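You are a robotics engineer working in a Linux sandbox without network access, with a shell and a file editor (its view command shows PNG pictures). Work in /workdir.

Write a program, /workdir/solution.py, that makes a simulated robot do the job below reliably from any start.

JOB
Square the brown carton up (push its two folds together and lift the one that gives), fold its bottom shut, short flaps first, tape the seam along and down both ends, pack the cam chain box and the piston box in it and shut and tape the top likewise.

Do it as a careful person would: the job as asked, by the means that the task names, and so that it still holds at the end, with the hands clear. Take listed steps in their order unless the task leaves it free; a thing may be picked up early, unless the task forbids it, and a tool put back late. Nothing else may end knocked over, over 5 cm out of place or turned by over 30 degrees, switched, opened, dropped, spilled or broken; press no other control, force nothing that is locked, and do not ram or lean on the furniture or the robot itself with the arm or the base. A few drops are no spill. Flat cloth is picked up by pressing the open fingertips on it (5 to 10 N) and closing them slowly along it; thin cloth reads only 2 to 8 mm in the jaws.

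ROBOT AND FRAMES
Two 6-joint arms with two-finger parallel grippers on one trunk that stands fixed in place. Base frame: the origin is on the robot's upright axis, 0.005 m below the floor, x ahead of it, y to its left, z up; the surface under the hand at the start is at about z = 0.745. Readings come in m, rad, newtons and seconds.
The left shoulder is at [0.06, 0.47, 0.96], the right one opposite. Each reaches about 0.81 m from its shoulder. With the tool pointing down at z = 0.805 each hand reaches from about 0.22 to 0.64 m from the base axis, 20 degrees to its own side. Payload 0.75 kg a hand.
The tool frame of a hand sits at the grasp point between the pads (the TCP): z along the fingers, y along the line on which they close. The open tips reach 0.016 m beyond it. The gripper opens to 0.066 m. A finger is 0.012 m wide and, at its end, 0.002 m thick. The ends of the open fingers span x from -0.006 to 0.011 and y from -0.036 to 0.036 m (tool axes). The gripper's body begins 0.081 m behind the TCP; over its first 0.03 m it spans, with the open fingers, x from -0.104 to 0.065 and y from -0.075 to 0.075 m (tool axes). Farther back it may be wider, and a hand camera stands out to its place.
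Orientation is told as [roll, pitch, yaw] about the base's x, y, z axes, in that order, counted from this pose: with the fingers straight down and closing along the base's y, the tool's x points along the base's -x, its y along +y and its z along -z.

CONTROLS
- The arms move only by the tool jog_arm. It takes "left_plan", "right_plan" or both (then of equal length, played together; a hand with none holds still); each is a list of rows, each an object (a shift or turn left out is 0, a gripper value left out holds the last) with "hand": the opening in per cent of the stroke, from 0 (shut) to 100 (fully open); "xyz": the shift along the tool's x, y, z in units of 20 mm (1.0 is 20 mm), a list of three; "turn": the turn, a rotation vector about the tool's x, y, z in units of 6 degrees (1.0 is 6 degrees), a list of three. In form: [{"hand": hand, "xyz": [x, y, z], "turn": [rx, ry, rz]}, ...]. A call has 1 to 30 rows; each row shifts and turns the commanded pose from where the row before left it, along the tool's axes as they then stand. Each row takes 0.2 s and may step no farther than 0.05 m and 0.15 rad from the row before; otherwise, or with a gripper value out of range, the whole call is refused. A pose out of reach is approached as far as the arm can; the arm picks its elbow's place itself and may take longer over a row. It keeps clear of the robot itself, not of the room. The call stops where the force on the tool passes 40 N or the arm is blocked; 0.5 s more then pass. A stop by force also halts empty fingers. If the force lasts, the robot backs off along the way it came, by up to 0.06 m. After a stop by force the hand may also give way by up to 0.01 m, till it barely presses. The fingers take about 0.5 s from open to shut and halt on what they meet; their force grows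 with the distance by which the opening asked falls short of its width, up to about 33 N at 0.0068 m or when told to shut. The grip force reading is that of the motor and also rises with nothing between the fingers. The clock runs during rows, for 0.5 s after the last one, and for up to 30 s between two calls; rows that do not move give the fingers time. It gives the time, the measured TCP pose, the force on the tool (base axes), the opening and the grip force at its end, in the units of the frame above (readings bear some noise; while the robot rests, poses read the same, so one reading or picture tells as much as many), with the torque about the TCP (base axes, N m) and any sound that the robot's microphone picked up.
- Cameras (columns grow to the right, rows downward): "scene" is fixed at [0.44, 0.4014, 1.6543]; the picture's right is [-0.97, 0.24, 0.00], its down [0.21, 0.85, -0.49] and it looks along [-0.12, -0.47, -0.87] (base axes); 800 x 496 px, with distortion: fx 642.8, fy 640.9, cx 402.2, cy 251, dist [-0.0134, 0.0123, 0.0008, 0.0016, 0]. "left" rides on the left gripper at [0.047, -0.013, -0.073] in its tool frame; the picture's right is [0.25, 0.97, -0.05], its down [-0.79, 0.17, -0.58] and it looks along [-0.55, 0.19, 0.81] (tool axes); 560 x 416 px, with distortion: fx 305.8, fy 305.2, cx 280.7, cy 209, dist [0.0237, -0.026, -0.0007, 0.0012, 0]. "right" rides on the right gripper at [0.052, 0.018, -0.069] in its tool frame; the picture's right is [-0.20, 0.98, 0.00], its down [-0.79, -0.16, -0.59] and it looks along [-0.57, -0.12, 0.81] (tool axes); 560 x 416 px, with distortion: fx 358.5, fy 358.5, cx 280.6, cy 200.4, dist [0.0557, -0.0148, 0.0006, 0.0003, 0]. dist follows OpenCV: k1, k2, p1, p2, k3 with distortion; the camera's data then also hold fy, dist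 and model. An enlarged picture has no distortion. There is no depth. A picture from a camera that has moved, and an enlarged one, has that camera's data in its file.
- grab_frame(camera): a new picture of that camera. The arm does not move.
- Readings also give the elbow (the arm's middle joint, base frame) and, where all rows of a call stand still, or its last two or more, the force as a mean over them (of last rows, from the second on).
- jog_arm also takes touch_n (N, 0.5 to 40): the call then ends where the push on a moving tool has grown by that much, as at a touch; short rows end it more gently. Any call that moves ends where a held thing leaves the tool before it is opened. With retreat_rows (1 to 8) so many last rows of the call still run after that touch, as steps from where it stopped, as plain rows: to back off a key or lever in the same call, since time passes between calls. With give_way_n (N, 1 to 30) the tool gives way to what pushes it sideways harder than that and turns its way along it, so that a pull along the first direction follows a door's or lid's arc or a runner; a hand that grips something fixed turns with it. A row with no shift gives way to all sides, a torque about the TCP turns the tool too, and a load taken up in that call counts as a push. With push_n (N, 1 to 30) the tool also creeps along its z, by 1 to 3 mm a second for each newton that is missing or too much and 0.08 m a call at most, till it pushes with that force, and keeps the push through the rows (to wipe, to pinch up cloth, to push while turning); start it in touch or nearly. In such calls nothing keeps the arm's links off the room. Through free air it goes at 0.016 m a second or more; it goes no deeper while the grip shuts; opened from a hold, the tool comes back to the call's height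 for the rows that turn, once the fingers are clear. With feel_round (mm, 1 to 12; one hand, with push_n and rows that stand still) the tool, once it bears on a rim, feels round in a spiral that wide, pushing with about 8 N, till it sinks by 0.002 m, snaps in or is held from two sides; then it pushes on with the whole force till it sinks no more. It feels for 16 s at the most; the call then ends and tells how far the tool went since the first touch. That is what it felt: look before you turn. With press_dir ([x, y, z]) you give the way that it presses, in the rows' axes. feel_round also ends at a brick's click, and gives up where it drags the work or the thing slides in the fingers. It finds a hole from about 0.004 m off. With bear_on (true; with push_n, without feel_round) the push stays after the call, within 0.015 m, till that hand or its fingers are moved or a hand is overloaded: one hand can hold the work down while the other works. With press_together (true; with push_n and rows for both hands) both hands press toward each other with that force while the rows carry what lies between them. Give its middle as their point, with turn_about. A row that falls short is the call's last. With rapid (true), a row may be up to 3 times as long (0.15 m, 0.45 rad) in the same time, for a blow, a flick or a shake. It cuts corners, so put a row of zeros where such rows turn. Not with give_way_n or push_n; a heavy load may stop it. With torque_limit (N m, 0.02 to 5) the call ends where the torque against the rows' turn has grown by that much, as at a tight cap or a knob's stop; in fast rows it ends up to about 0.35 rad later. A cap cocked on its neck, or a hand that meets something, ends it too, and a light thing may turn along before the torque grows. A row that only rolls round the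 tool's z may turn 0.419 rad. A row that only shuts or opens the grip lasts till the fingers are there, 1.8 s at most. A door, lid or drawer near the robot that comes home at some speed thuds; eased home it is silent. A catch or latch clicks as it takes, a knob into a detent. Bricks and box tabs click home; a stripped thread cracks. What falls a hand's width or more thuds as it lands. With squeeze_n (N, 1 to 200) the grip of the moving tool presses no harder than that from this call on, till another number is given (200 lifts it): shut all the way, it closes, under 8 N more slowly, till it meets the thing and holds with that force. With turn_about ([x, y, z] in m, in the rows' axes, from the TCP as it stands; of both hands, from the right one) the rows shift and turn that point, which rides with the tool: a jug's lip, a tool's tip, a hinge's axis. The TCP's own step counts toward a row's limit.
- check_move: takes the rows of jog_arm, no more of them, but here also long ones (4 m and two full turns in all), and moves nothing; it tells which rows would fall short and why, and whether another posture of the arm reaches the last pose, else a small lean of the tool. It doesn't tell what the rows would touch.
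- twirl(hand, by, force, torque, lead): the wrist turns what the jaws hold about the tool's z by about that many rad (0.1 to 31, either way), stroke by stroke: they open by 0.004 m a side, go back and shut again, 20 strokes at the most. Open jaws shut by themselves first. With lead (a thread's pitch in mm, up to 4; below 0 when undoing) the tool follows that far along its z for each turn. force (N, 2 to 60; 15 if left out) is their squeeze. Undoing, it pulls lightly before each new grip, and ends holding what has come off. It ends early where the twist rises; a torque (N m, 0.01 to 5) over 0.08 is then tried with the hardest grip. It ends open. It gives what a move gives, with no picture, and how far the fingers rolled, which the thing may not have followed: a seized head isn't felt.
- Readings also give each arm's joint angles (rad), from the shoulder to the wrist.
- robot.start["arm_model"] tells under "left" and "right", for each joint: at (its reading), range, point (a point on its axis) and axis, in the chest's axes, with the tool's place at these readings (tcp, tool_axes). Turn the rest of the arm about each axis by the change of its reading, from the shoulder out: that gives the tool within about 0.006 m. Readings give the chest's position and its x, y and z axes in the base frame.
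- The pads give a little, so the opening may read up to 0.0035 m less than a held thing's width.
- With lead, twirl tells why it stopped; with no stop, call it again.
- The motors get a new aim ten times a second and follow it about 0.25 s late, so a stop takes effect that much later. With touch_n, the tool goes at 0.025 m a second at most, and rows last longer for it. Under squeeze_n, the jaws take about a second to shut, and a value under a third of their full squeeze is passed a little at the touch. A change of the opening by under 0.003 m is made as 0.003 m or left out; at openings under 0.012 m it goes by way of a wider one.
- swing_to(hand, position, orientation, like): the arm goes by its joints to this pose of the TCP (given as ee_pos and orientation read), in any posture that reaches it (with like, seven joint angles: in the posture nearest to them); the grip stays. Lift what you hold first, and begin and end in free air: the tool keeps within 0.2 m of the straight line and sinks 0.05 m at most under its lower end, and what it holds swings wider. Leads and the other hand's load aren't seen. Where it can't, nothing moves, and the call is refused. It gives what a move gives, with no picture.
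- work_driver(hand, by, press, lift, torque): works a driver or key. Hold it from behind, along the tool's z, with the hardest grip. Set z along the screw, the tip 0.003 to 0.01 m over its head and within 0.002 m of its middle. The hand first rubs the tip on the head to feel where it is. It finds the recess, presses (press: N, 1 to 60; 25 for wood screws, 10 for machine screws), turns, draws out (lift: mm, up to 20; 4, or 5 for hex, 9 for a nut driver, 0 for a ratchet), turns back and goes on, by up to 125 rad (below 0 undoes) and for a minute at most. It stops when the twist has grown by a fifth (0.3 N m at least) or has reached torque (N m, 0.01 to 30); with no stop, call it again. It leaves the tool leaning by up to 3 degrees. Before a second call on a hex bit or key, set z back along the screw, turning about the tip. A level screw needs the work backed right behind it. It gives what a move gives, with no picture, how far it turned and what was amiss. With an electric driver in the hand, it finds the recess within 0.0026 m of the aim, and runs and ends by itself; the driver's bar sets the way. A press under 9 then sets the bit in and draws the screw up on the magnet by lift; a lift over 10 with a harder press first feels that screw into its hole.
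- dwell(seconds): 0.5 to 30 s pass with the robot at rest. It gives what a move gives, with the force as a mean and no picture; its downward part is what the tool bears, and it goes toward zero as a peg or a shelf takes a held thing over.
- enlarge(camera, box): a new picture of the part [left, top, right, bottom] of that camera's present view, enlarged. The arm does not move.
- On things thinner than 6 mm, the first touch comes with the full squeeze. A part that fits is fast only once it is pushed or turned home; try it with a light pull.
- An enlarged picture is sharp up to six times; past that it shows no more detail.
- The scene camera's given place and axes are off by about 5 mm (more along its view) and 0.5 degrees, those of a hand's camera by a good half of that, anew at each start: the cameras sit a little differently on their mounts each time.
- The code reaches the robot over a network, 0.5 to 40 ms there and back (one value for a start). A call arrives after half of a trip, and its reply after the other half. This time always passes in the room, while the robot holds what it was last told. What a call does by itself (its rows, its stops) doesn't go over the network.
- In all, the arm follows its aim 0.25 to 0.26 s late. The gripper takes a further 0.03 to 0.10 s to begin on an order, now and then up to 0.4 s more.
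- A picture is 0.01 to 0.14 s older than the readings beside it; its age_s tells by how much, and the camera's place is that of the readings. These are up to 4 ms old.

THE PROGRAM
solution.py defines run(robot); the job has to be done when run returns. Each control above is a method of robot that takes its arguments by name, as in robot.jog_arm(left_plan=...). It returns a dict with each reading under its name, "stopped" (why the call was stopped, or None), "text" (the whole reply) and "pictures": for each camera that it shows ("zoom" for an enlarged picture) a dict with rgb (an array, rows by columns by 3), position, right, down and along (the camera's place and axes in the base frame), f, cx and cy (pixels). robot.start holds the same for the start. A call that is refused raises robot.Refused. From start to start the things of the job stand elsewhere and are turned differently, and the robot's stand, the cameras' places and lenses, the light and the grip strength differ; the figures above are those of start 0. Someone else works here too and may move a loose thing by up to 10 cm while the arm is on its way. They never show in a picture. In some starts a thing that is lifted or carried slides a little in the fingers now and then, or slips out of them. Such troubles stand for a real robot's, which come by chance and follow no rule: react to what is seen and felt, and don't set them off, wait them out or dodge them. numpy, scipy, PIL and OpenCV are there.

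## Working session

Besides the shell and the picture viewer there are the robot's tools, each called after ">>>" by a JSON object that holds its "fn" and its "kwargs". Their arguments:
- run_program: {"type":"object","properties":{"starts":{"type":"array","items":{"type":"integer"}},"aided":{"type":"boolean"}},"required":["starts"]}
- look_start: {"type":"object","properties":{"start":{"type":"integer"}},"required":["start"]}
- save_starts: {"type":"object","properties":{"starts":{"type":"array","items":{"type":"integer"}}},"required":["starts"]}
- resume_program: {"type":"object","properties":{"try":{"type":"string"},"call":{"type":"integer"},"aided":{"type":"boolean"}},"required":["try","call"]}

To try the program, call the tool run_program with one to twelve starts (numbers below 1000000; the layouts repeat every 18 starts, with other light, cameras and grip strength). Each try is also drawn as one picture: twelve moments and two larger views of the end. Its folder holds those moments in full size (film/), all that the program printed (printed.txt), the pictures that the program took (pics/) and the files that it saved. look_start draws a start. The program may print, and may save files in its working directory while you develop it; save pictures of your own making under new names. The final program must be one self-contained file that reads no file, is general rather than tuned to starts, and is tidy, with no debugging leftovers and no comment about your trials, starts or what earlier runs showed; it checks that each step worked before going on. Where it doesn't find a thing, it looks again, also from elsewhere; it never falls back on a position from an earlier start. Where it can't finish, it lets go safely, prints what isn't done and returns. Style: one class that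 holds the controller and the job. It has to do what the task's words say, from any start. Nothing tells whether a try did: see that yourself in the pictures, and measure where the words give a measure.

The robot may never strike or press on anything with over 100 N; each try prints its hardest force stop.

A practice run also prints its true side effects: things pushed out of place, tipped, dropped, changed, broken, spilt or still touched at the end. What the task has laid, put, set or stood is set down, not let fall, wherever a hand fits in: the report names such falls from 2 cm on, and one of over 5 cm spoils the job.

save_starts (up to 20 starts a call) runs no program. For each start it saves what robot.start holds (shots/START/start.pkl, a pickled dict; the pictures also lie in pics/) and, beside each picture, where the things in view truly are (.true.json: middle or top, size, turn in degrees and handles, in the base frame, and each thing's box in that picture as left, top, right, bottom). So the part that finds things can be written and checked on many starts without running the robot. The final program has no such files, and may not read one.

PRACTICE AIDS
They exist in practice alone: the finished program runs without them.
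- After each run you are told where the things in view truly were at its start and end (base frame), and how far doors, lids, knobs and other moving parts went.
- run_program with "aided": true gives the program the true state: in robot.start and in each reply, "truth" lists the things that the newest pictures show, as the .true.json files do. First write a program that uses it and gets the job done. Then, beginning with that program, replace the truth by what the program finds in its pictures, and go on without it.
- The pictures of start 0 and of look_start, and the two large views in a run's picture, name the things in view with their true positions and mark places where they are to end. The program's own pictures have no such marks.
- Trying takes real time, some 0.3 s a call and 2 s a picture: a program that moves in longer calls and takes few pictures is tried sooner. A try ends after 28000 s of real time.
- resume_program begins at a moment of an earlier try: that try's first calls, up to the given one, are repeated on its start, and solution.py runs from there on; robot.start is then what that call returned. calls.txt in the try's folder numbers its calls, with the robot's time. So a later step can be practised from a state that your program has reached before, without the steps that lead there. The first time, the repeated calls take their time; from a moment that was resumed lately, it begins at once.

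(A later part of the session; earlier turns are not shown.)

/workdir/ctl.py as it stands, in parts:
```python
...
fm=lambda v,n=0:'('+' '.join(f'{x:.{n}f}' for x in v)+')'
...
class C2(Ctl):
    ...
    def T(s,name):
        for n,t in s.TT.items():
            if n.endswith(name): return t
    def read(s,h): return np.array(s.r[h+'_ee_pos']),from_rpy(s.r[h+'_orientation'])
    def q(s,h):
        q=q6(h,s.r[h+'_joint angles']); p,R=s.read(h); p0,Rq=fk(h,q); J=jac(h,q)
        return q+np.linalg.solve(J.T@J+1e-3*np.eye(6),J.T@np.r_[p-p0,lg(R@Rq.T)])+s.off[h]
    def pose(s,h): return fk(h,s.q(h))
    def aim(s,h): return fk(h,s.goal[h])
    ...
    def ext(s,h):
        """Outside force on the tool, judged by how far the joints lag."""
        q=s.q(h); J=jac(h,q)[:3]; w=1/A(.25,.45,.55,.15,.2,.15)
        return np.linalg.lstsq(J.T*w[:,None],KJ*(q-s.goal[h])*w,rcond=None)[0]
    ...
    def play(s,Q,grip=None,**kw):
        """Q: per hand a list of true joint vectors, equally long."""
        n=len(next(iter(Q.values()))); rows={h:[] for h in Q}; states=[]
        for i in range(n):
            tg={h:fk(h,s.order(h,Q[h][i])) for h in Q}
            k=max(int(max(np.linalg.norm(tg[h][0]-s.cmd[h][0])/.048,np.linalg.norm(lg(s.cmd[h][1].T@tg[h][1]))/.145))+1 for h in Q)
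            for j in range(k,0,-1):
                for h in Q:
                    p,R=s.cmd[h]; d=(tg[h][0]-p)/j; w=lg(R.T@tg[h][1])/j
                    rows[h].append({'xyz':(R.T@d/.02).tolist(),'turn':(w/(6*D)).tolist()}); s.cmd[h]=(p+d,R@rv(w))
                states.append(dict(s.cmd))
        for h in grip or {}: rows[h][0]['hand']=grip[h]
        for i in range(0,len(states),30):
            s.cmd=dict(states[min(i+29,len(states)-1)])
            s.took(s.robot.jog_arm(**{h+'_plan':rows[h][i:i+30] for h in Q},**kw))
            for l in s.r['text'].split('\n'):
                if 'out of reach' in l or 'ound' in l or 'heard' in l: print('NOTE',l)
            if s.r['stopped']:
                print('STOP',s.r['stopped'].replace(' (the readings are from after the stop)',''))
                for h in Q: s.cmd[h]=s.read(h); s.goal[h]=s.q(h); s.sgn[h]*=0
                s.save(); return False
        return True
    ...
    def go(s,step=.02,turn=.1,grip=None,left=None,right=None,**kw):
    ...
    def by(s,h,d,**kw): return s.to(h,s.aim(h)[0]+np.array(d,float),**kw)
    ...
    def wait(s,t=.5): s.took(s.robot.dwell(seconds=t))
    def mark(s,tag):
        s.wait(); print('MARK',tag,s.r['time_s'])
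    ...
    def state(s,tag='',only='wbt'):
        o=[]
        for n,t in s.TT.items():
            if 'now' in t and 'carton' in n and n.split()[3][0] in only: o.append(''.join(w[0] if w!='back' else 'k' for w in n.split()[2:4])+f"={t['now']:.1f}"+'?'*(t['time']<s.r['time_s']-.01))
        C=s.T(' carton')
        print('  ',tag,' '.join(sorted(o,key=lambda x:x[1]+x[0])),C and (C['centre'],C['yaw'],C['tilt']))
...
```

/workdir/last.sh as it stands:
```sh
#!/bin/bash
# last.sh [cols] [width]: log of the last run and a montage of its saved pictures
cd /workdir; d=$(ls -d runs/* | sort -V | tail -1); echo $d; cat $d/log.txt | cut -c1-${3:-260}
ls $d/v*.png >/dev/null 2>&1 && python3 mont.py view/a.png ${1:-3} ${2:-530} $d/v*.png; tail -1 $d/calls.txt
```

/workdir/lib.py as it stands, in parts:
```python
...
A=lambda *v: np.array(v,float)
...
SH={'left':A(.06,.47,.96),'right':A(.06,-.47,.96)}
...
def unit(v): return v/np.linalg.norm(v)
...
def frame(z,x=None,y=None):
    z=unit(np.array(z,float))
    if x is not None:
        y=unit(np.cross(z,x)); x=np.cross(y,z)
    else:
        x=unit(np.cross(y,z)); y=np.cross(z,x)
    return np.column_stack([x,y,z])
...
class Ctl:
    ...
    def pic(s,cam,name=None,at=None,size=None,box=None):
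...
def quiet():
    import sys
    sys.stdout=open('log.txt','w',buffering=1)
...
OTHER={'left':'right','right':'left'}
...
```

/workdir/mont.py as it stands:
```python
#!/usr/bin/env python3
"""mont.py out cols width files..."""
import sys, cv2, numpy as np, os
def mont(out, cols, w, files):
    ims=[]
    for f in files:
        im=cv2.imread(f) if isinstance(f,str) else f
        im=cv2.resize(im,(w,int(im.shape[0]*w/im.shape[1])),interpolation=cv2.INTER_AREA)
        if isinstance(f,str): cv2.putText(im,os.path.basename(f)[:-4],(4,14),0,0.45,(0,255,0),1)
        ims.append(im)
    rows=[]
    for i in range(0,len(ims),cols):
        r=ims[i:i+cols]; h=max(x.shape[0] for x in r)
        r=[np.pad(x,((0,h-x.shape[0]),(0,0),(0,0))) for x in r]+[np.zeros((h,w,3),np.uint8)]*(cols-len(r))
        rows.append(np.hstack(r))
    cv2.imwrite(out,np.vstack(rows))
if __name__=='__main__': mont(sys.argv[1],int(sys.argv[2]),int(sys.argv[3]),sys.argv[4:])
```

>>> {"fn": "resume_program", "kwargs": {"try": "017_start14", "call": 77, "aided": true}}

```text
start 14: the program ran to its end; ended at 122 s after 53 calls; force stops 1, the hardest at 44 N; side effects: parts carton is still touched; parts carton right is still touched; picture: runs/018_start14/film.png
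truly, at the start (base frame, m): brown carton middle [0.39, -0.14, 0.749], turned -87.0 degrees; cam chain box middle [0.37, 0.198, 0.761], turned -102.0 degrees; brown carton inside top [0.346, -0.142, 0.836], turned -87.0 degrees; piston box middle [0.479, 0.224, 0.773], turned -32.0 degrees; brown carton left wall middle [0.389, -0.105, 0.756], turned to 2.0 degrees (shut 90.0, open 0.0); brown carton left bottom flap middle [0.299, -0.109, 0.756], turned to 0.0 degrees (shut 90.0, open 0.0); brown carton front bottom flap middle [0.297, -0.145, 0.749], turned to 0.0 degrees (shut 90.0, open 0.0); brown carton left top flap middle [0.479, -0.101, 0.756], turned to 0.0 degrees (shut 90.0, open 0.0); brown carton front top flap middle [0.484, -0.136, 0.749], turned to 0.0 degrees (shut 90.0, open 0.0); brown carton back wall middle [0.398, -0.31, 0.759], turned to 178.0 degrees (shut 90.0, open 0.0); brown carton back bottom flap middle [0.305, -0.314, 0.759], turned to 0.0 degrees (shut 90.0, open 0.0); brown carton back top flap middle [0.492, -0.306, 0.759], turned to 0.0 degrees (shut 90.0, open 0.0); brown carton right wall middle [0.4, -0.345, 0.752], turned to 2.0 degrees (shut 90.0, open 0.0); brown carton right bottom flap middle [0.31, -0.349, 0.752], turned to -0.0 degrees (shut 90.0, open 0.0); brown carton right top flap middle [0.49, -0.341, 0.752], turned to -0.0 degrees (shut 90.0, open 0.0); red tape gun middle [0.438, -0.503, 0.776], turned -14.0 degrees
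truly, at the end (base frame, m): cam chain box middle [0.267, 0.4, 0.761], turned -90.0 degrees; brown carton inside top [0.376, -0.002, 0.878], turned -87.0 degrees; piston box middle [0.396, 0.398, 0.773], turned -90.0 degrees; brown carton right wall middle [0.432, -0.202, 0.788], turned to 2.0 degrees (shut 90.0, open 0.0); brown carton left wall middle [0.418, 0.038, 0.799], turned to 2.0 degrees (shut 90.0, open 0.0); brown carton left top flap middle [0.508, 0.043, 0.798], turned to 0.0 degrees (shut 90.0, open 0.0); brown carton right top flap middle [0.522, -0.197, 0.787], turned to -0.0 degrees (shut 90.0, open 0.0); brown carton back wall middle [0.43, -0.167, 0.796], turned to 178.0 degrees (shut 90.0, open 0.0); brown carton left bottom flap middle [0.328, 0.032, 0.799], turned to 0.0 degrees (shut 90.0, open 0.0); brown carton front top flap middle [0.514, 0.008, 0.79], turned to 0.0 degrees (shut 90.0, open 0.0); brown carton back top flap middle [0.524, -0.161, 0.795], turned to 0.0 degrees (shut 90.0, open 0.0); brown carton back bottom flap middle [0.336, -0.172, 0.796], turned to 0.0 degrees (shut 90.0, open 0.0); brown carton front bottom flap middle [0.326, -0.003, 0.791], turned to 0.0 degrees (shut 90.0, open 0.0); red tape gun middle [0.438, -0.503, 0.776], turned -14.0 degrees; carton leaflet middle [0.775, -0.204, 0.88], turned -101.0 degrees; blue towel tub middle [0.64, 0.424, 0.775], turned -94.0 degrees
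truly, parts that move: brown carton left wall turns from 90 (shut) to 0 (open) degrees: 2 at the start, 2 to 2 on the way, 2 at the end; brown carton left bottom flap turns from 90 (shut) to 0 (open) degrees: 0 at the start, 0 to 0 on the way, 0 at the end; brown carton front bottom flap turns from 90 (shut) to 0 (open) degrees: 0 at the start, 0 to 0 on the way, 0 at the end; brown carton left top flap turns from 90 (shut) to 0 (open) degrees: 0 at the start, 0 to 0 on the way, 0 at the end; brown carton front top flap turns from 90 (shut) to 0 (open) degrees: 0 at the start, 0 to 0 on the way, 0 at the end; brown carton back wall turns from 90 (shut) to 0 (open) degrees: 178 at the start, 178 to 178 on the way, 178 at the end; brown carton back bottom flap turns from 90 (shut) to 0 (open) degrees: 0 at the start, 0 to 0 on the way, 0 at the end; brown carton back top flap turns from 90 (shut) to 0 (open) degrees: 0 at the start, 0 to 0 on the way, 0 at the end
```

```bash
cd /workdir; ./last.sh 4 400
```

```text
runs/018_start14
state from /workdir/runs/017_start14/tr2.pkl
0 l (-120.5 8.0 1.9) X (-2 -0 1) F (-10 -6 3) 0 r (290.4 5.7 31.0) X (4 -2 5) F (4 -5 -5)     kw=178.0 lw=2.0 rw=2.0 ([0.368, 0.006, 0.757], -88.0, 4)
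1 l (-120.3 10.1 2.1) X (-4 0 2) F (-16 -9 6) 1 r (290.3 7.9 31.0) X (5 -0 5) F (9 -5 -3)     kw=178.0 lw=2.0 rw=2.0 ([0.368, 0.006, 0.757], -88.0, 4)
2 l (-120.4 11.5 1.9) X (-6 -0 3) F (-19 -11 6) 2 r (290.6 11.4 31.7) X (7 0 5) F (12 -6 0)     kw=178.0 lw=2.0 rw=2.0 ([0.368, 0.006, 0.757], -88.0, 4)
3 l (-119.8 13.2 2.2) X (-7 0 3) F (-20 -11 7) 3 r (291.1 12.9 31.6) X (9 0 6) F (14 -9 2)     kw=178.0 lw=2.0 rw=2.0 ([0.368, 0.006, 0.757], -88.0, 4)
4 l (-120.3 14.9 2.0) X (-9 0 4) F (-23 -11 6) 4 r (290.8 14.8 31.4) X (10 1 5) F (16 -9 3)     kw=178.0 lw=2.0 rw=2.0 ([0.368, 0.006, 0.757], -88.0, 4)
5 l (-120.2 15.9 1.6) X (-11 -0 5) F (-26 -11 8) 5 r (290.8 15.8 31.3) X (11 1 6) F (19 -10 6)     kw=178.0 lw=2.0 rw=2.0 ([0.368, 0.006, 0.757], -88.0, 4)
6 l (-119.9 16.6 1.7) X (-14 -1 7) F (-29 -12 8) 6 r (291.1 16.3 29.9) X (14 0 6) F (20 -11 7)     kw=178.0 lw=2.0 rw=2.0 ([0.368, 0.006, 0.757], -88.0, 4)
7 l (-119.6 19.0 1.6) X (-14 -0 7) F (-30 -10 10) 7 r (291.2 16.4 28.9) X (16 -0 7) F (23 -12 8)     kw=178.0 lw=2.0 rw=2.0 ([0.368, 0.006, 0.757], -88.0, 4)
8 l (-119.5 20.1 1.5) X (-17 -1 8) F (-32 -12 11) 8 r (291.5 17.0 28.1) X (17 -1 7) F (27 -11 8)     kw=178.0 lw=2.0 rw=2.0 ([0.368, 0.006, 0.757], -88.0, 4)
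0 l (-118.4 23.1 16.9) X (-5 -1 3) F (-15 -9 4) 0 r (292.3 22.8 31.6) X (5 1 3) F (10 -10 6)     kw=178.0 lw=2.0 rw=2.0 ([0.368, 0.006, 0.757], -88.0, 4)
1 l (-118.6 24.3 16.3) X (-6 -1 4) F (-17 -11 5) 1 r (292.2 23.4 31.3) X (7 0 4) F (11 -9 5)     kw=178.0 lw=2.0 rw=2.0 ([0.368, 0.006, 0.757], -88.0, 4)
2 l (-118.8 25.5 15.1) X (-8 -1 4) F (-20 -11 5) 2 r (292.3 24.2 31.3) X (9 -0 4) F (14 -8 5)     kw=178.0 lw=2.0 rw=2.0 ([0.368, 0.006, 0.757], -88.0, 4)
3 l (-118.8 26.6 13.7) X (-9 -1 4) F (-22 -11 7) 3 r (292.2 25.6 31.1) X (10 0 5) F (16 -7 6)     kw=178.0 lw=2.0 rw=2.0 ([0.368, 0.006, 0.757], -88.0, 4)
4 l (-119.4 26.9 12.6) X (-11 -1 5) F (-25 -11 6) 4 r (291.7 26.1 30.8) X (11 -0 5) F (18 -7 6)     kw=178.0 lw=2.0 rw=2.0 ([0.368, 0.006, 0.757], -88.0, 4)
5 l (-119.2 28.1 11.7) X (-13 -1 5) F (-27 -11 6) 5 r (291.8 27.2 30.6) X (13 0 5) F (21 -8 7)     kw=178.0 lw=2.0 rw=2.0 ([0.368, 0.006, 0.757], -88.0, 4)
6 l (-118.9 29.3 11.3) X (-14 -1 5) F (-29 -12 6) 6 r (292.2 28.4 30.1) X (15 0 5) F (23 -9 7)     kw=178.0 lw=2.0 rw=2.0 ([0.368, 0.006, 0.757], -88.0, 4)
7 l (-119.0 29.8 11.1) X (-17 -2 6) F (-31 -12 7) 7 r (292.1 29.4 30.0) X (16 0 6) F (25 -9 8)     kw=178.0 lw=2.0 rw=2.0 ([0.368, 0.006, 0.757], -88.0, 4)
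8 l (-119.0 31.2 9.9) X (-18 -2 6) F (-33 -12 6) 8 r (292.1 30.4 29.2) X (18 0 6) F (27 -10 7)     kw=178.0 lw=2.0 rw=2.0 ([0.368, 0.006, 0.757], -88.0, 4)
0 l (-118.9 34.6 27.2) X (-7 -2 5) F (-16 -10 6) 0 r (292.3 36.1 33.2) X (4 1 3) F (9 -9 7)     kw=178.0 lw=2.0 rw=2.0 ([0.368, 0.006, 0.757], -88.0, 4)
1 l (-118.8 35.7 25.6) X (-8 -2 5) F (-18 -9 6) 1 r (292.4 37.4 33.0) X (6 1 3) F (12 -10 7)     kw=178.0 lw=2.0 rw=2.0 ([0.368, 0.006, 0.757], -88.0, 4)
2 l (-118.7 36.7 24.5) X (-9 -2 5) F (-19 -9 7) 2 r (292.7 38.5 32.4) X (8 1 3) F (15 -11 7)     kw=178.0 lw=2.0 rw=2.0 ([0.368, 0.006, 0.757], -88.0, 4)
3 l (-118.5 38.0 22.9) X (-10 -1 5) F (-23 -12 6) 3 r (292.9 39.4 32.2) X (9 1 4) F (17 -10 6)     kw=178.0 lw=2.0 rw=2.0 ([0.368, 0.006, 0.757], -88.0, 4)
4 l (-118.4 39.3 22.5) X (-11 -1 5) F (-24 -12 6) 4 r (293.0 40.2 32.0) X (11 1 4) F (19 -10 7)     kw=178.0 lw=2.0 rw=2.0 ([0.368, 0.006, 0.757], -88.0, 4)
5 l (-118.5 40.2 21.8) X (-13 -2 6) F (-27 -13 6) 5 r (293.0 41.1 31.6) X (12 1 4) F (20 -9 7)     kw=178.0 lw=2.0 rw=2.0 ([0.368, 0.006, 0.757], -88.0, 4)
6 l (-118.4 42.1 20.2) X (-14 -1 5) F (-29 -13 6) 6 r (293.0 42.0 31.3) X (14 1 5) F (23 -9 6)     kw=178.0 lw=2.0 rw=2.0 ([0.368, 0.006, 0.757], -88.0, 4)
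7 l (-118.1 43.1 20.0) X (-15 -1 5) F (-31 -13 7) 7 r (293.2 42.6 31.0) X (16 0 5) F (24 -9 6)     kw=178.0 lw=2.0 rw=2.0 ([0.368, 0.006, 0.757], -88.0, 4)
8 l (-118.0 45.0 18.4) X (-16 -0 4) F (-34 -13 5) 8 r (293.3 44.0 30.5) X (17 1 5) F (27 -10 7)     kw=178.0 lw=2.0 rw=2.0 ([0.368, 0.006, 0.757], -88.0, 4)
0 l (-117.6 49.9 35.2) X (-6 -1 4) F (-16 -12 5) 0 r (294.1 51.1 35.8) X (5 0 3) F (10 -10 6)     kw=178.0 lw=2.0 rw=2.0 ([0.368, 0.006, 0.757], -88.0, 4)
1 l (-117.5 50.9 34.5) X (-7 -1 4) F (-19 -12 5) 1 r (294.0 52.2 35.9) X (6 1 4) F (11 -7 6)     kw=178.0 lw=2.0 rw=2.0 ([0.368, 0.006, 0.757], -88.0, 4)
2 l (-117.2 51.8 33.8) X (-8 -1 4) F (-19 -12 6) 2 r (294.3 52.5 35.4) X (8 0 5) F (12 -10 6)     kw=178.0 lw=2.0 rw=2.0 ([0.368, 0.006, 0.757], -88.0, 4)
3 l (-117.4 52.7 32.2) X (-10 -1 4) F (-22 -12 5) 3 r (294.3 53.0 34.2) X (9 1 4) F (14 -7 4)     kw=178.0 lw=2.0 rw=2.0 ([0.368, 0.006, 0.757], -88.0, 4)
4 l (-117.2 54.0 31.3) X (-11 -1 4) F (-24 -12 5) 4 r (294.5 53.7 33.8) X (11 1 4) F (18 -11 7)     kw=178.0 lw=2.0 rw=2.0 ([0.368, 0.006, 0.757], -88.0, 4)
5 l (-117.1 55.3 30.5) X (-12 -1 4) F (-25 -13 4) 5 r (294.6 54.6 33.2) X (12 1 4) F (19 -9 7)     kw=178.0 lw=2.0 rw=2.0 ([0.368, 0.006, 0.757], -88.0, 4)
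6 l (-116.8 56.7 30.0) X (-13 -1 4) F (-27 -13 6) 6 r (294.7 55.9 32.4) X (13 1 4) F (22 -11 6)     kw=178.0 lw=2.0 rw=2.0 ([0.368, 0.006, 0.757], -88.0, 4)
7 l (-117.4 57.3 29.5) X (-16 -2 5) F (-30 -13 5) 7 r (294.5 56.8 32.6) X (14 1 5) F (24 -10 6)     kw=178.0 lw=2.0 rw=2.0 ([0.368, 0.006, 0.757], -88.0, 4)
8 l (-117.3 58.2 28.9) X (-17 -2 6) F (-32 -14 5) 8 r (294.1 57.5 32.4) X (15 1 5) F (25 -10 7)     kw=178.0 lw=2.0 rw=2.0 ([0.368, 0.006, 0.757], -88.0, 4)
MARK e 121.7
130 121.7 s dwell
```

```bash
cd /workdir; python3 - <<'EOF'
import cv2,glob,numpy as np
F=sorted(glob.glob('runs/018_start14/v*.png'))
im=[(255*(cv2.imread(F[i])/255)**.6).astype('u1') for i in (0,1,6,7)]
cv2.imwrite('view/a.png',cv2.resize(np.vstack([np.hstack(im[:2]),np.hstack(im[2:])]),None,fx=.7,fy=.7))
EOF
```

```text
(no output)
```

View /workdir/view/a.png

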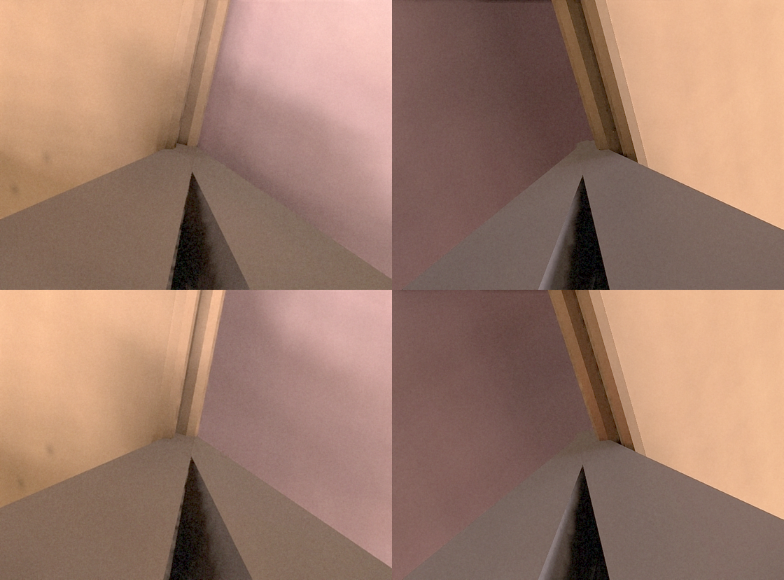

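```bash
cd /workdir; grep -n "75.9 s" runs/017_start14/calls.txt; cat > solution.py <<'EOF'
import sys; sys.path.insert(0,'/workdir')
from ctl import *
TIP=A(.003,0,.016)
def run(robot):
    quiet()
    c=C2(robot); z0=c.T('box')['foot_top_z'][0]
    t=45*D; sg={'left':1,'right':-1}
    def tips(tag):
        for h in SH:
            p,Rr=c.pose(h); print(tag,h[0],fm((p+Rr@TIP-o)@np.c_[u,v,Z]*1e3,1),'X',fm(c.ext(h)@np.c_[u,v,Z]),'F',fm(c.F(h)@np.c_[u,v,Z]),end=' ')
        print(c.T('left wall')['now'])
    c.go(**{h:(c.aim(h)[0]+.02*Z,None) for h in SH})
    for zl,zr in ((2.5,8),(2.5,9.5),(4,6.5),(2.5,11),(4,9)):
        C=c.T('left wall'); v=-unit(A(*C['axis'])); u=np.cross(v,Z); o=A(*C['centre'])+.035*u; o[2]=z0
        R={h:frame(-Z*np.cos(t)+sg[h]*u*np.sin(t),x=-v) for h in SH}
        P={'left':o-.128*u+zl*Z/1e3-.006*v,'right':o+.30*u+zr*Z/1e3-.006*v}; P={h:P[h]-R[h]@TIP for h in SH}
        c.go(**{h:[(P[h]-sg[h]*u*.02+.01*Z,R[h]),(P[h]-sg[h]*u*.01,R[h]),(P[h],R[h])] for h in SH},step=.005); tips('near')
        c.by('left',.009*u,step=.003); c.by('right',-.009*u,step=.003); tips('touch')
        for i in range(30):
            ok=c.by('right',-u*.003+.0007*Z+.0*v)
            if not ok or c.T('left wall')['now']>8 or max(np.linalg.norm(c.F(h)) for h in SH)>36: break
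        tips(i)
        c.pic('left','l',box=[180,50,340,170]);c.pic('right','r',box=[200,70,360,190])
        if c.T('left wall')['now']>5: break
        c.go(**{h:(P[h]-sg[h]*u*.02+.003*Z,R[h]) for h in SH},step=.005)
    c.mark('e')
EOF
```

```text
63:63 75.9 s dwell
```

>>> {"fn": "resume_program", "kwargs": {"try": "017_start14", "call": 63, "aided": true}}

```text
start 14: the program ran to its end; ended at 187 s after 123 calls; force stops 1, the hardest at 40 N; side effects: none; picture: runs/019_start14/film.png
truly, at the start (base frame, m): brown carton middle [0.39, -0.14, 0.749], turned -87.0 degrees; cam chain box middle [0.37, 0.198, 0.761], turned -102.0 degrees; brown carton inside top [0.346, -0.142, 0.836], turned -87.0 degrees; piston box middle [0.479, 0.224, 0.773], turned -32.0 degrees; brown carton left wall middle [0.389, -0.105, 0.756], turned to 2.0 degrees (shut 90.0, open 0.0); brown carton left bottom flap middle [0.299, -0.109, 0.756], turned to 0.0 degrees (shut 90.0, open 0.0); brown carton front bottom flap middle [0.297, -0.145, 0.749], turned to 0.0 degrees (shut 90.0, open 0.0); brown carton left top flap middle [0.479, -0.101, 0.756], turned to 0.0 degrees (shut 90.0, open 0.0); brown carton front top flap middle [0.484, -0.136, 0.749], turned to 0.0 degrees (shut 90.0, open 0.0); brown carton back wall middle [0.398, -0.31, 0.759], turned to 178.0 degrees (shut 90.0, open 0.0); brown carton back bottom flap middle [0.305, -0.314, 0.759], turned to 0.0 degrees (shut 90.0, open 0.0); brown carton back top flap middle [0.492, -0.306, 0.759], turned to 0.0 degrees (shut 90.0, open 0.0); brown carton right wall middle [0.4, -0.345, 0.752], turned to 2.0 degrees (shut 90.0, open 0.0); brown carton right bottom flap middle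 [0.31, -0.349, 0.752], turned to -0.0 degrees (shut 90.0, open 0.0); brown carton right top flap middle [0.49, -0.341, 0.752], turned to -0.0 degrees (shut 90.0, open 0.0); red tape gun middle [0.438, -0.503, 0.776], turned -14.0 degrees
truly, at the end (base frame, m): cam chain box middle [0.267, 0.4, 0.761], turned -90.0 degrees; brown carton inside top [0.315, 0.044, 0.836], turned -88.0 degrees; piston box middle [0.396, 0.398, 0.773], turned -90.0 degrees; brown carton left wall middle [0.359, 0.081, 0.756], turned to 2.0 degrees (shut 90.0, open 0.0); brown carton right wall middle [0.369, -0.159, 0.752], turned to 2.0 degrees (shut 90.0, open 0.0); brown carton left bottom flap middle [0.269, 0.077, 0.756], turned to -0.0 degrees (shut 90.0, open 0.0); brown carton left top flap middle [0.448, 0.085, 0.756], turned to 0.0 degrees (shut 90.0, open 0.0); brown carton right top flap middle [0.458, -0.155, 0.752], turned to 0.1 degrees (shut 90.0, open 0.0); brown carton back wall middle [0.367, -0.124, 0.759], turned to 178.0 degrees (shut 90.0, open 0.0); brown carton front bottom flap middle [0.266, 0.042, 0.749], turned to 0.2 degrees (shut 90.0, open 0.0); brown carton back bottom flap middle [0.273, -0.128, 0.759], turned to 0.0 degrees (shut 90.0, open 0.0); brown carton front top flap middle [0.454, 0.05, 0.749], turned to 0.3 degrees (shut 90.0, open 0.0); brown carton back top flap middle [0.461, -0.12, 0.759], turned to 0.0 degrees (shut 90.0, open 0.0); red tape gun middle [0.438, -0.503, 0.776], turned -14.0 degrees; blue towel tub middle [0.64, 0.424, 0.775], turned -94.0 degrees; yellow towel middle [0.662, 0.424, 0.778], its own corners [[0.629, 0.42, 0.752], [0.57, 0.352, 0.765], [0.588, 0.388, 0.792], [0.749, 0.529, 0.768]], 21% lying open
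truly, parts that move: brown carton left wall turns from 90 (shut) to 0 (open) degrees: 2 at the start, 2 to 2.9 on the way, 2 at the end; brown carton left bottom flap turns from 90 (shut) to 0 (open) degrees: 0 at the start, 0 to 0 on the way, -0 at the end; brown carton front bottom flap turns from 90 (shut) to 0 (open) degrees: 0 at the start, 0 to 0.2 on the way, 0.2 at the end; brown carton left top flap turns from 90 (shut) to 0 (open) degrees: 0 at the start, 0 to 0 on the way, 0 at the end; brown carton front top flap turns from 90 (shut) to 0 (open) degrees: 0 at the start, 0 to 0.3 on the way, 0.3 at the end; brown carton back wall turns from 90 (shut) to 0 (open) degrees: 178 at the start, 177.2 to 178 on the way, 178 at the end; brown carton back bottom flap turns from 90 (shut) to 0 (open) degrees: 0 at the start, 0 to 0 on the way, 0 at the end; brown carton back top flap turns from 90 (shut) to 0 (open) degrees: 0 at the start, 0 to 0 on the way, 0 at the end
```

```bash
cd /workdir; ./last.sh 4 300
```

```text
runs/019_start14
state from /workdir/runs/017_start14/tr2.pkl
near l (-128.1 -6.6 2.6) X (-0 -0 0) F (-6 -8 7) near r (300.4 -4.0 8.2) X (-0 1 -1) F (2 -10 7) 2.0
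touch l (-119.7 -5.8 1.8) X (-0 0 -0) F (-8 -7 6) touch r (293.2 -3.9 7.6) X (1 1 -1) F (5 -7 8) 2.0
11 l (-128.1 3.6 1.4) X (-9 1 4) F (-22 -5 13) 11 r (283.8 7.6 10.2) X (25 0 5) F (38 -0 -9) 2.2
near l (-128.1 -6.1 2.6) X (-0 0 0) F (-7 -8 6) near r (299.1 -4.9 9.0) X (-2 2 -2) F (3 -6 7) 2.0
touch l (-117.9 -6.0 3.6) X (2 1 -1) F (-9 -8 10) touch r (294.4 -4.1 8.9) X (3 1 -0) F (5 -7 6) 2.0
STOP stopped in row 1 (left hand): the force on the tool passed its limit at 40 N; the commanded pose is now the measured one
6 l (-121.3 -2.1 3.7) X (-2 1 2) F (-0 1 2) 6 r (291.2 2.0 9.3) X (0 0 0) F (-1 -1 -1) 2.0
near l (-130.5 -4.7 7.4) X (-5 -2 6) F (-8 -9 7) near r (299.6 -0.5 11.9) X (0 1 3) F (2 -10 8) 2.0
touch l (-121.1 -4.9 7.5) X (-5 -2 5) F (-7 -8 8) touch r (291.5 -0.8 11.7) X (2 0 4) F (4 -9 6) 2.0
11 l (-126.7 0.9 7.0) X (-11 -1 8) F (-19 -6 15) 11 r (284.5 10.6 14.2) X (28 -2 12) F (36 -1 -9) 2.9
near l (-130.8 -5.3 6.8) X (-7 -3 7) F (-7 -8 6) near r (299.4 -1.4 18.0) X (2 -0 6) F (2 -9 7) 2.0
touch l (-121.8 -4.8 6.8) X (-7 -2 7) F (-7 -8 7) touch r (289.8 -1.6 17.5) X (1 0 5) F (3 -8 6) 2.0
29 l (-121.8 -4.7 6.9) X (-7 -2 7) F (-7 -8 7) 29 r (200.3 -2.1 39.1) X (2 -0 4) F (3 -1 -8) 2.0
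near l (-131.9 -3.8 7.0) X (-8 -2 7) F (-7 -8 7) near r (298.2 -1.6 14.1) X (-1 2 3) F (2 -9 6) 2.0
touch l (-123.0 -3.5 7.6) X (-8 -2 7) F (-7 -8 7) touch r (290.5 -0.1 14.3) X (1 1 4) F (3 -8 7) 2.0
29 l (-123.8 -2.5 7.0) X (-8 -2 7) F (-6 -7 7) 29 r (200.1 -2.7 35.8) X (1 0 3) F (3 -2 -9) 2.0
MARK e 187.2
186 187.2 s dwell
```

View /workdir/view/a.png

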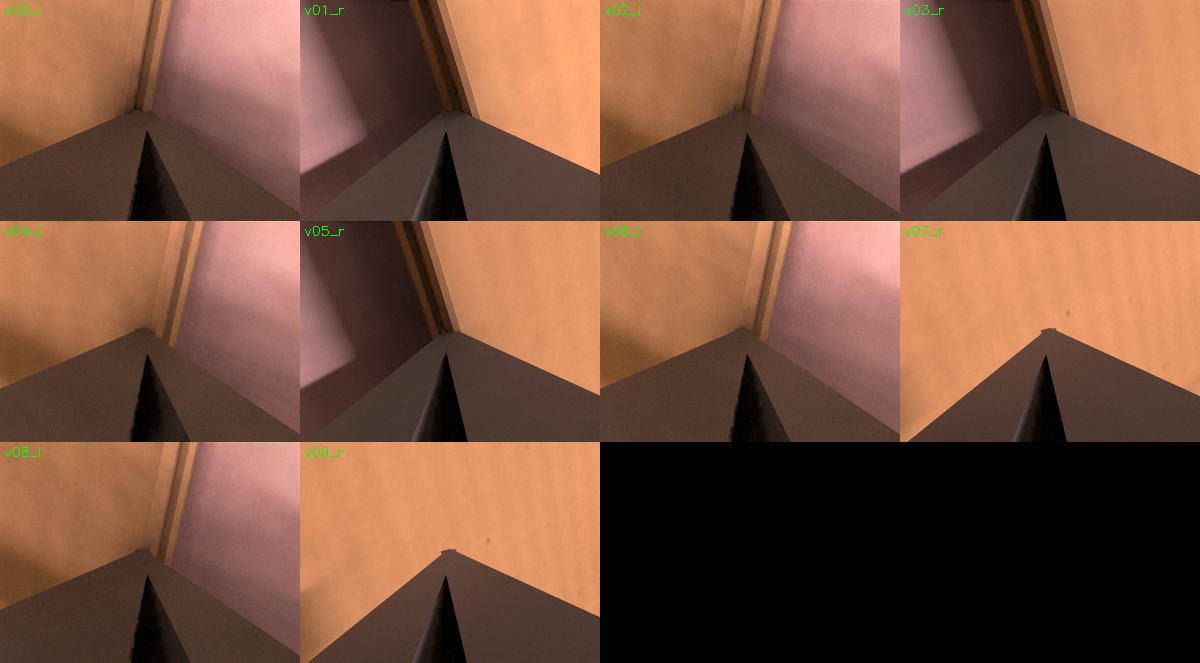

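```bash
cd /workdir; python3 - <<'EOF'
s=open('ctl.py').read()
s=s.replace("for h in Q: s.cmd[h]=s.read(h); s.goal[h]=s.q(h); s.sgn[h]*=0","for h in SH:\n                    if h in s.r['stopped'] or h in Q and OTHER[h] not in s.r['stopped']: s.cmd[h]=s.read(h); s.goal[h]=s.q(h); s.sgn[h]*=0")
open('ctl.py','w').write(s)
EOF
cat > solution.py <<'EOF'
import sys; sys.path.insert(0,'/workdir')
from ctl import *
TIP=A(.003,0,.016)
def run(robot):
    quiet()
    c=C2(robot); z0=c.T('box')['foot_top_z'][0]
    t=45*D; sg={'left':1,'right':-1}
    def tip(h):
        p,Rr=c.pose(h); return fm(((p+Rr@TIP-o)@np.c_[u,Z])*1e3,1)
    c.go(**{h:(c.aim(h)[0]+.02*Z,None) for h in SH})
    for zl,zr in ((2.5,8),(2.5,10),(2.5,12),(4.5,8),(4.5,10),(4.5,12),(7,8),(7,10),(7,12)):
        C=c.T('left wall'); v=-unit(A(*C['axis'])); u=np.cross(v,Z); o=A(*C['centre'])+.035*u; o[2]=z0
        R={h:frame(-Z*np.cos(t)+sg[h]*u*np.sin(t),x=-v) for h in SH}
        P={'left':o-.128*u+zl*Z/1e3-.003*v,'right':o+.30*u+zr*Z/1e3-.006*v}; P={h:P[h]-R[h]@TIP for h in SH}
        c.go(**{h:[(P[h]-sg[h]*u*.02+.01*Z,R[h]),(P[h]-sg[h]*u*.01,R[h]),(P[h]+sg[h]*u*.009,R[h])] for h in SH},step=.004)
        print(zl,zr,tip('left'),tip('right'),end=' ')
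        c.by('right',-.006*u,step=.003); c.by('right',.006*Z,step=.003)
        for i in range(9):
            print(f"{c.F('right')@u:.0f}:{c.T('left wall')['now']}",end=' ')
            if max(np.linalg.norm(c.F(h)) for h in SH)>33.5: break
            if not c.by('right',-u*.0035+.0005*Z-.001*v): return
        print(tip('left'),tip('right'))
        c.pic('left','l',box=[180,50,340,170]);c.pic('right','r',box=[200,70,360,190])
        if c.T('left wall')['now']>8: break
        c.go(**{h:[(P[h]+sg[h]*u*.009,R[h]),(P[h]-sg[h]*u*.02+.003*Z,R[h])] for h in SH},step=.005)
    c.mark('e')
EOF
```

```text
(no output)
```

>>> {"fn": "resume_program", "kwargs": {"try": "017_start14", "call": 63, "aided": true}}

```text
start 14: the program ran to its end; ended at 202 s after 123 calls; force stops 0; side effects: none; picture: runs/020_start14/film.png
truly, at the start (base frame, m): brown carton middle [0.39, -0.14, 0.749], turned -87.0 degrees; cam chain box middle [0.37, 0.198, 0.761], turned -102.0 degrees; brown carton inside top [0.346, -0.142, 0.836], turned -87.0 degrees; piston box middle [0.479, 0.224, 0.773], turned -32.0 degrees; brown carton left wall middle [0.389, -0.105, 0.756], turned to 2.0 degrees (shut 90.0, open 0.0); brown carton left bottom flap middle [0.299, -0.109, 0.756], turned to 0.0 degrees (shut 90.0, open 0.0); brown carton front bottom flap middle [0.297, -0.145, 0.749], turned to 0.0 degrees (shut 90.0, open 0.0); brown carton left top flap middle [0.479, -0.101, 0.756], turned to 0.0 degrees (shut 90.0, open 0.0); brown carton front top flap middle [0.484, -0.136, 0.749], turned to 0.0 degrees (shut 90.0, open 0.0); brown carton back wall middle [0.398, -0.31, 0.759], turned to 178.0 degrees (shut 90.0, open 0.0); brown carton back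 bottom flap middle [0.305, -0.314, 0.759], turned to 0.0 degrees (shut 90.0, open 0.0); brown carton back top flap middle [0.492, -0.306, 0.759], turned to 0.0 degrees (shut 90.0, open 0.0); brown carton right wall middle [0.4, -0.345, 0.752], turned to 2.0 degrees (shut 90.0, open 0.0); brown carton right bottom flap middle [0.31, -0.349, 0.752], turned to -0.0 degrees (shut 90.0, open 0.0); brown carton right top flap middle [0.49, -0.341, 0.752], turned to -0.0 degrees (shut 90.0, open 0.0); red tape gun middle [0.438, -0.503, 0.776], turned -14.0 degrees
truly, at the end (base frame, m): brown carton middle [0.348, 0.045, 0.749], turned -94.0 degrees; cam chain box middle [0.267, 0.4, 0.761], turned -90.0 degrees; brown carton inside top [0.303, 0.049, 0.836], turned -94.0 degrees; piston box middle [0.396, 0.398, 0.773], turned -90.0 degrees; brown carton left wall middle [0.35, 0.08, 0.756], turned to 2.0 degrees (shut 90.0, open 0.0); brown carton right wall middle [0.332, -0.159, 0.752], turned to 2.0 degrees (shut 90.0, open 0.0); brown carton left bottom flap middle [0.261, 0.087, 0.756], turned to 0.0 degrees (shut 90.0, open 0.0); brown carton left top flap middle [0.44, 0.074, 0.756], turned to 0.0 degrees (shut 90.0, open 0.0); brown carton right top flap middle [0.422, -0.166, 0.752], turned to 0.1 degrees (shut 90.0, open 0.0); brown carton back wall middle [0.335, -0.124, 0.759], turned to 178.0 degrees (shut 90.0, open 0.0); brown carton front bottom flap middle [0.254, 0.052, 0.749], turned to 0.0 degrees (shut 90.0, open 0.0); brown carton back bottom flap middle [0.241, -0.117, 0.759], turned to 0.0 degrees (shut 90.0, open 0.0); brown carton front top flap middle [0.441, 0.038, 0.749], turned to 0.2 degrees (shut 90.0, open 0.0); brown carton back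 top flap middle [0.428, -0.131, 0.759], turned to 0.0 degrees (shut 90.0, open 0.0); red tape gun middle [0.438, -0.503, 0.776], turned -14.0 degrees; blue towel tub middle [0.64, 0.424, 0.775], turned -94.0 degrees
truly, parts that move: brown carton left wall turns from 90 (shut) to 0 (open) degrees: 2 at the start, 2 to 3.9 on the way, 2 at the end; brown carton left bottom flap turns from 90 (shut) to 0 (open) degrees: 0 at the start, 0 to 0 on the way, 0 at the end; brown carton front bottom flap turns from 90 (shut) to 0 (open) degrees: 0 at the start, 0 to 0 on the way, 0 at the end; brown carton left top flap turns from 90 (shut) to 0 (open) degrees: 0 at the start, 0 to 0 on the way, 0 at the end; brown carton front top flap turns from 90 (shut) to 0 (open) degrees: 0 at the start, 0 to 0.2 on the way, 0.2 at the end; brown carton back wall turns from 90 (shut) to 0 (open) degrees: 178 at the start, 176.1 to 178 on the way, 178 at the end; brown carton back bottom flap turns from 90 (shut) to 0 (open) degrees: 0 at the start, 0 to 0 on the way, 0 at the end; brown carton back top flap turns from 90 (shut) to 0 (open) degrees: 0 at the start, 0 to 0 on the way, 0 at the end
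```

```bash
cd /workdir; ./last.sh 6 220
```

```text
runs/020_start14
state from /workdir/runs/017_start14/tr2.pkl
2.5 8 (-120.1 2.1) (293.0 7.7) 8:2.0 11:2.0 15:2.0 18:2.0 20:2.0 24:2.0 26:2.0 30:2.0 31:2.0 (-129.9 1.5) (281.2 10.6)
2.5 10 (-120.6 1.4) (292.3 8.7) 8:2.0 13:2.0 16:2.0 19:3.4 22:3.5 25:3.3 28:3.2 30:3.1 35:3.2 (-127.5 1.5) (284.6 11.5)
2.5 12 (-120.7 3.5) (291.6 11.6) 7:3.6 14:3.7 19:3.5 21:3.1 24:2.8 29:2.7 34:2.4 (-126.1 3.6) (285.8 11.8)
4.5 8 (-120.8 5.6) (292.2 8.4) 2:2.0 9:2.0 14:2.0 19:2.0 25:3.5 28:3.4 32:3.5 (-128.0 3.8) (283.4 9.6)
4.5 10 (-121.0 5.6) (291.7 10.4) 5:2.0 10:3.5 15:3.4 19:3.1 24:2.9 32:2.6 34:2.4 (-129.1 3.6) (283.2 11.8)
4.5 12 (-120.2 6.9) (292.1 12.4) 6:2.0 12:2.0 17:3.9 21:3.8 28:3.7 31:3.5 34:3.1 (-128.8 6.6) (283.1 13.6)
7 8 (-120.2 9.3) (291.5 8.6) -1:2.0 -1:2.0 2:2.0 3:2.0 3:2.0 4:2.0 2:2.0 5:2.0 3:2.0 (-120.0 9.3) (253.2 20.9)
7 10 (-119.6 9.0) (290.8 11.5) -2:2.0 -1:2.0 4:2.0 3:2.0 3:2.0 3:2.0 4:2.0 3:2.0 3:2.0 (-119.3 9.1) (251.7 24.0)
7 12 (-120.1 8.9) (291.2 13.5) -2:2.0 1:2.0 3:2.0 3:2.0 2:2.0 3:2.0 3:2.0 3:2.0 3:2.0 (-120.0 9.1) (252.3 24.7)
MARK e 201.7
186 201.7 s dwell
```

```bash
cd /workdir
cat > solution.py <<'EOF'
import sys; sys.path.insert(0,'/workdir')
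from ctl import *
TIP=A(.003,0,.016)
def run(robot):
    quiet()
    c=C2(robot); z0=c.T('box')['foot_top_z'][0]
    t=45*D; sg={'left':1,'right':-1}
    def tips(tag):
        for h in SH:
            p,Rr=c.pose(h); print(tag,h[0],fm((p+Rr@TIP-o)@np.c_[u,v,Z]*1e3,0),'F',fm(c.F(h)@np.c_[u,v,Z]),end=' ')
        c.state('','w')
    c.go(**{h:(c.aim(h)[0]+.02*Z,None) for h in SH})
    zl,zr=3.5,11
    C=c.T('left wall'); v=-unit(A(*C['axis'])); u=np.cross(v,Z); o=A(*C['centre'])+.035*u; o[2]=z0
    R={h:frame(-Z*np.cos(t)+sg[h]*u*np.sin(t),x=-v) for h in SH}
    P={'left':o-.128*u+zl*Z/1e3-.003*v,'right':o+.30*u+zr*Z/1e3-.006*v}; P={h:P[h]-R[h]@TIP for h in SH}
    c.go(**{h:[(P[h]-sg[h]*u*.02+.01*Z,R[h]),(P[h]-sg[h]*u*.01,R[h]),(P[h]+sg[h]*u*.009,R[h])] for h in SH},step=.004)
    c.by('left',.004*u)
    def B(th,d):
        b=.24*u+.17*(u*np.cos(th*D)+Z*np.sin(th*D))
        return (o-.12*u+b-unit(b)*d+.005*Z-.006*v-R['right']@TIP,None)
    c.go(right=[B(2,.012),B(5,.025)],step=.004); tips(5)
    for th,d in ((10,.025),(20,.02),(30,.015),(45,.012),(60,.01),(75,.01),(90,.01)):
        c.go(right=B(th,d),step=.008); tips(th)
        if th in (45,90): c.pic('scene','s',at=o+.09*u,size=.8); c.pic('left','l');c.pic('right','r')
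    c.mark('square')
    c.by('right',.05*u+.04*Z,step=.01); tips('free')
    for i in range(3): c.wait(3); c.state()
    c.by('right',.05*u+.1*Z); c.state()
    c.pic('scene','s',at=o+.09*u,size=.8)
    c.mark('e')
EOF
```

```text
(no output)
```

>>> {"fn": "resume_program", "kwargs": {"try": "017_start14", "call": 63, "aided": true}}

```text
start 14: the program ran to its end; ended at 110 s after 26 calls; force stops 0; side effects: the hand isn't clear of parts carton; picture: runs/021_start14/film.png
truly, at the start (base frame, m): brown carton middle [0.39, -0.14, 0.749], turned -87.0 degrees; cam chain box middle [0.37, 0.198, 0.761], turned -102.0 degrees; brown carton inside top [0.346, -0.142, 0.836], turned -87.0 degrees; piston box middle [0.479, 0.224, 0.773], turned -32.0 degrees; brown carton left wall middle [0.389, -0.105, 0.756], turned to 2.0 degrees (shut 90.0, open 0.0); brown carton left bottom flap middle [0.299, -0.109, 0.756], turned to 0.0 degrees (shut 90.0, open 0.0); brown carton front bottom flap middle [0.297, -0.145, 0.749], turned to 0.0 degrees (shut 90.0, open 0.0); brown carton left top flap middle [0.479, -0.101, 0.756], turned to 0.0 degrees (shut 90.0, open 0.0); brown carton front top flap middle [0.484, -0.136, 0.749], turned to 0.0 degrees (shut 90.0, open 0.0); brown carton back wall middle [0.398, -0.31, 0.759], turned to 178.0 degrees (shut 90.0, open 0.0); brown carton back bottom flap middle [0.305, -0.314, 0.759], turned to 0.0 degrees (shut 90.0, open 0.0); brown carton back top flap middle [0.492, -0.306, 0.759], turned to 0.0 degrees (shut 90.0, open 0.0); brown carton right wall middle [0.4, -0.345, 0.752], turned to 2.0 degrees (shut 90.0, open 0.0); brown carton right bottom flap middle [0.31, -0.349, 0.752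], turned to -0.0 degrees (shut 90.0, open 0.0); brown carton right top flap middle [0.49, -0.341, 0.752], turned to -0.0 degrees (shut 90.0, open 0.0); red tape gun middle [0.438, -0.503, 0.776], turned -14.0 degrees
truly, at the end (base frame, m): brown carton middle [0.361, 0.001, 0.749], turned -88.0 degrees; cam chain box middle [0.267, 0.4, 0.761], turned -90.0 degrees; brown carton inside top [0.316, -0.001, 0.836], turned -88.0 degrees; piston box middle [0.396, 0.398, 0.773], turned -90.0 degrees; brown carton left wall middle [0.359, 0.048, 0.796], turned to 30.4 degrees (shut 90.0, open 0.0); brown carton left top flap middle [0.449, 0.052, 0.796], turned to 0.0 degrees (shut 90.0, open 0.0); brown carton left bottom flap middle [0.269, 0.045, 0.796], turned to 0.0 degrees (shut 90.0, open 0.0); brown carton front top flap middle [0.455, 0.005, 0.749], turned to 0.4 degrees (shut 90.0, open 0.0); brown carton front bottom flap middle [0.267, -0.003, 0.749], turned to 0.2 degrees (shut 90.0, open 0.0); brown carton back wall middle [0.367, -0.146, 0.839], turned to 149.6 degrees (shut 90.0, open 0.0); brown carton back top flap middle [0.461, -0.142, 0.839], turned to 0.0 degrees (shut 90.0, open 0.0); brown carton back bottom flap middle [0.273, -0.149, 0.839], turned to 0.0 degrees (shut 90.0, open 0.0); brown carton right wall middle [0.369, -0.193, 0.792], turned to 30.4 degrees (shut 90.0, open 0.0); brown carton right top flap middle [0.459, -0.19, 0.792], turned to -0.0 degrees (shut 90.0, open 0.0); brown carton right bottom flap middle [0.279, -0.197, 0.792], turned to 0.0 degrees (shut 90.0, open 0.0); blue towel tub middle [0.64, 0.424, 0.775], turned -94.0 degrees
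truly, parts that move: brown carton left wall turns from 90 (shut) to 0 (open) degrees: 2 at the start, 2 to 96 on the way, 30.4 at the end; brown carton left bottom flap turns from 90 (shut) to 0 (open) degrees: 0 at the start, 0 to 0 on the way, 0 at the end; brown carton front bottom flap turns from 90 (shut) to 0 (open) degrees: 0 at the start, 0 to 0.2 on the way, 0.2 at the end; brown carton left top flap turns from 90 (shut) to 0 (open) degrees: 0 at the start, 0 to 0 on the way, 0 at the end; brown carton front top flap turns from 90 (shut) to 0 (open) degrees: 0 at the start, 0 to 0.4 on the way, 0.4 at the end; brown carton back wall turns from 90 (shut) to 0 (open) degrees: 178 at the start, 84 to 178 on the way, 149.6 at the end; brown carton back bottom flap turns from 90 (shut) to 0 (open) degrees: 0 at the start, 0 to 0 on the way, 0 at the end; brown carton back top flap turns from 90 (shut) to 0 (open) degrees: 0 at the start, 0 to 0 on the way, 0 at the end
```

```bash
cd /workdir; ./last.sh 3 400
```

```text
runs/021_start14
state from /workdir/runs/017_start14/tr2.pkl
5 l (-121 1 3) F (-23 -13 18) 5 r (292 6 13) F (36 -2 -9)     kw=176.5 lw=3.5 rw=3.5 ([0.37, 0.009, 0.749], -87.0, 0)
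10 l (-121 1 3) F (-25 -13 18) 10 r (290 7 28) F (32 10 -9)     kw=171.3 lw=8.7 rw=8.7 ([0.37, 0.009, 0.749], -87.0, 0)
20 l (-121 1 3) F (-26 -13 18) 20 r (282 6 60) F (29 4 -1)     kw=161.4 lw=18.6 rw=18.6 ([0.37, 0.01, 0.749], -87.0, 0)
30 l (-122 1 3) F (-25 -12 16) 30 r (267 5 92) F (20 -3 1)     kw=149.4 lw=30.6 rw=30.6 ([0.37, 0.01, 0.749], -87.0, 0)
45 l (-122 2 1) F (-20 -8 10) 45 r (237 5 129) F (12 1 1)     kw=133.4 lw=46.6 rw=46.6 ([0.37, 0.01, 0.749], -87.0, 0)
60 l (-122 2 1) F (-19 -10 11) 60 r (201 3 156) F (8 3 -1)     kw=117.8 lw=62.2 rw=62.2 ([0.37, 0.01, 0.75], -87.0, 0)
75 l (-121 2 2) F (-17 -9 10) 75 r (158 2 172) F (10 -7 9)     kw=101.8 lw=78.2 rw=78.2 ([0.369, 0.009, 0.75], -87.0, 0)
90 l (-118 -1 2) F (-13 -8 6) 90 r (113 -1 175) F (12 -10 7)     kw=84.2 lw=95.8 rw=95.8 ([0.367, 0.003, 0.75], -88.0, 1)
MARK square 94.5
free l (-115 -2 2) F (-7 -8 6) free r (162 -6 208) F (-6 12 -4)     kw=149.6 lw=30.4 rw=30.4 ([0.367, 0.003, 0.75], -88.0, 1)
    fb=0.2 kb=0.0 lb=0.0 rb=0.0 ft=0.0? kt=0.0 lt=0.0 rt=-0.0 kw=149.6 lw=30.4 rw=30.4 ([0.367, 0.003, 0.75], -88.0, 1)
    fb=0.2 kb=0.0 lb=0.0 rb=0.0 ft=0.0? kt=0.0 lt=0.0 rt=-0.0 kw=149.6 lw=30.4 rw=30.4 ([0.367, 0.003, 0.75], -88.0, 1)
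    fb=0.2 kb=0.0 lb=0.0 rb=0.0 ft=0.0? kt=0.0 lt=0.0 rt=-0.0 kw=149.6 lw=30.4 rw=30.4 ([0.367, 0.003, 0.75], -88.0, 1)
    fb=0.2 kb=0.0 lb=0.0 rb=0.0 ft=0.0? kt=0.0 lt=0.0 rt=-0.0 kw=149.6 lw=30.4 rw=30.4 ([0.367, 0.003, 0.75], -88.0, 1)
MARK e 109.8
89 109.8 s dwell
```

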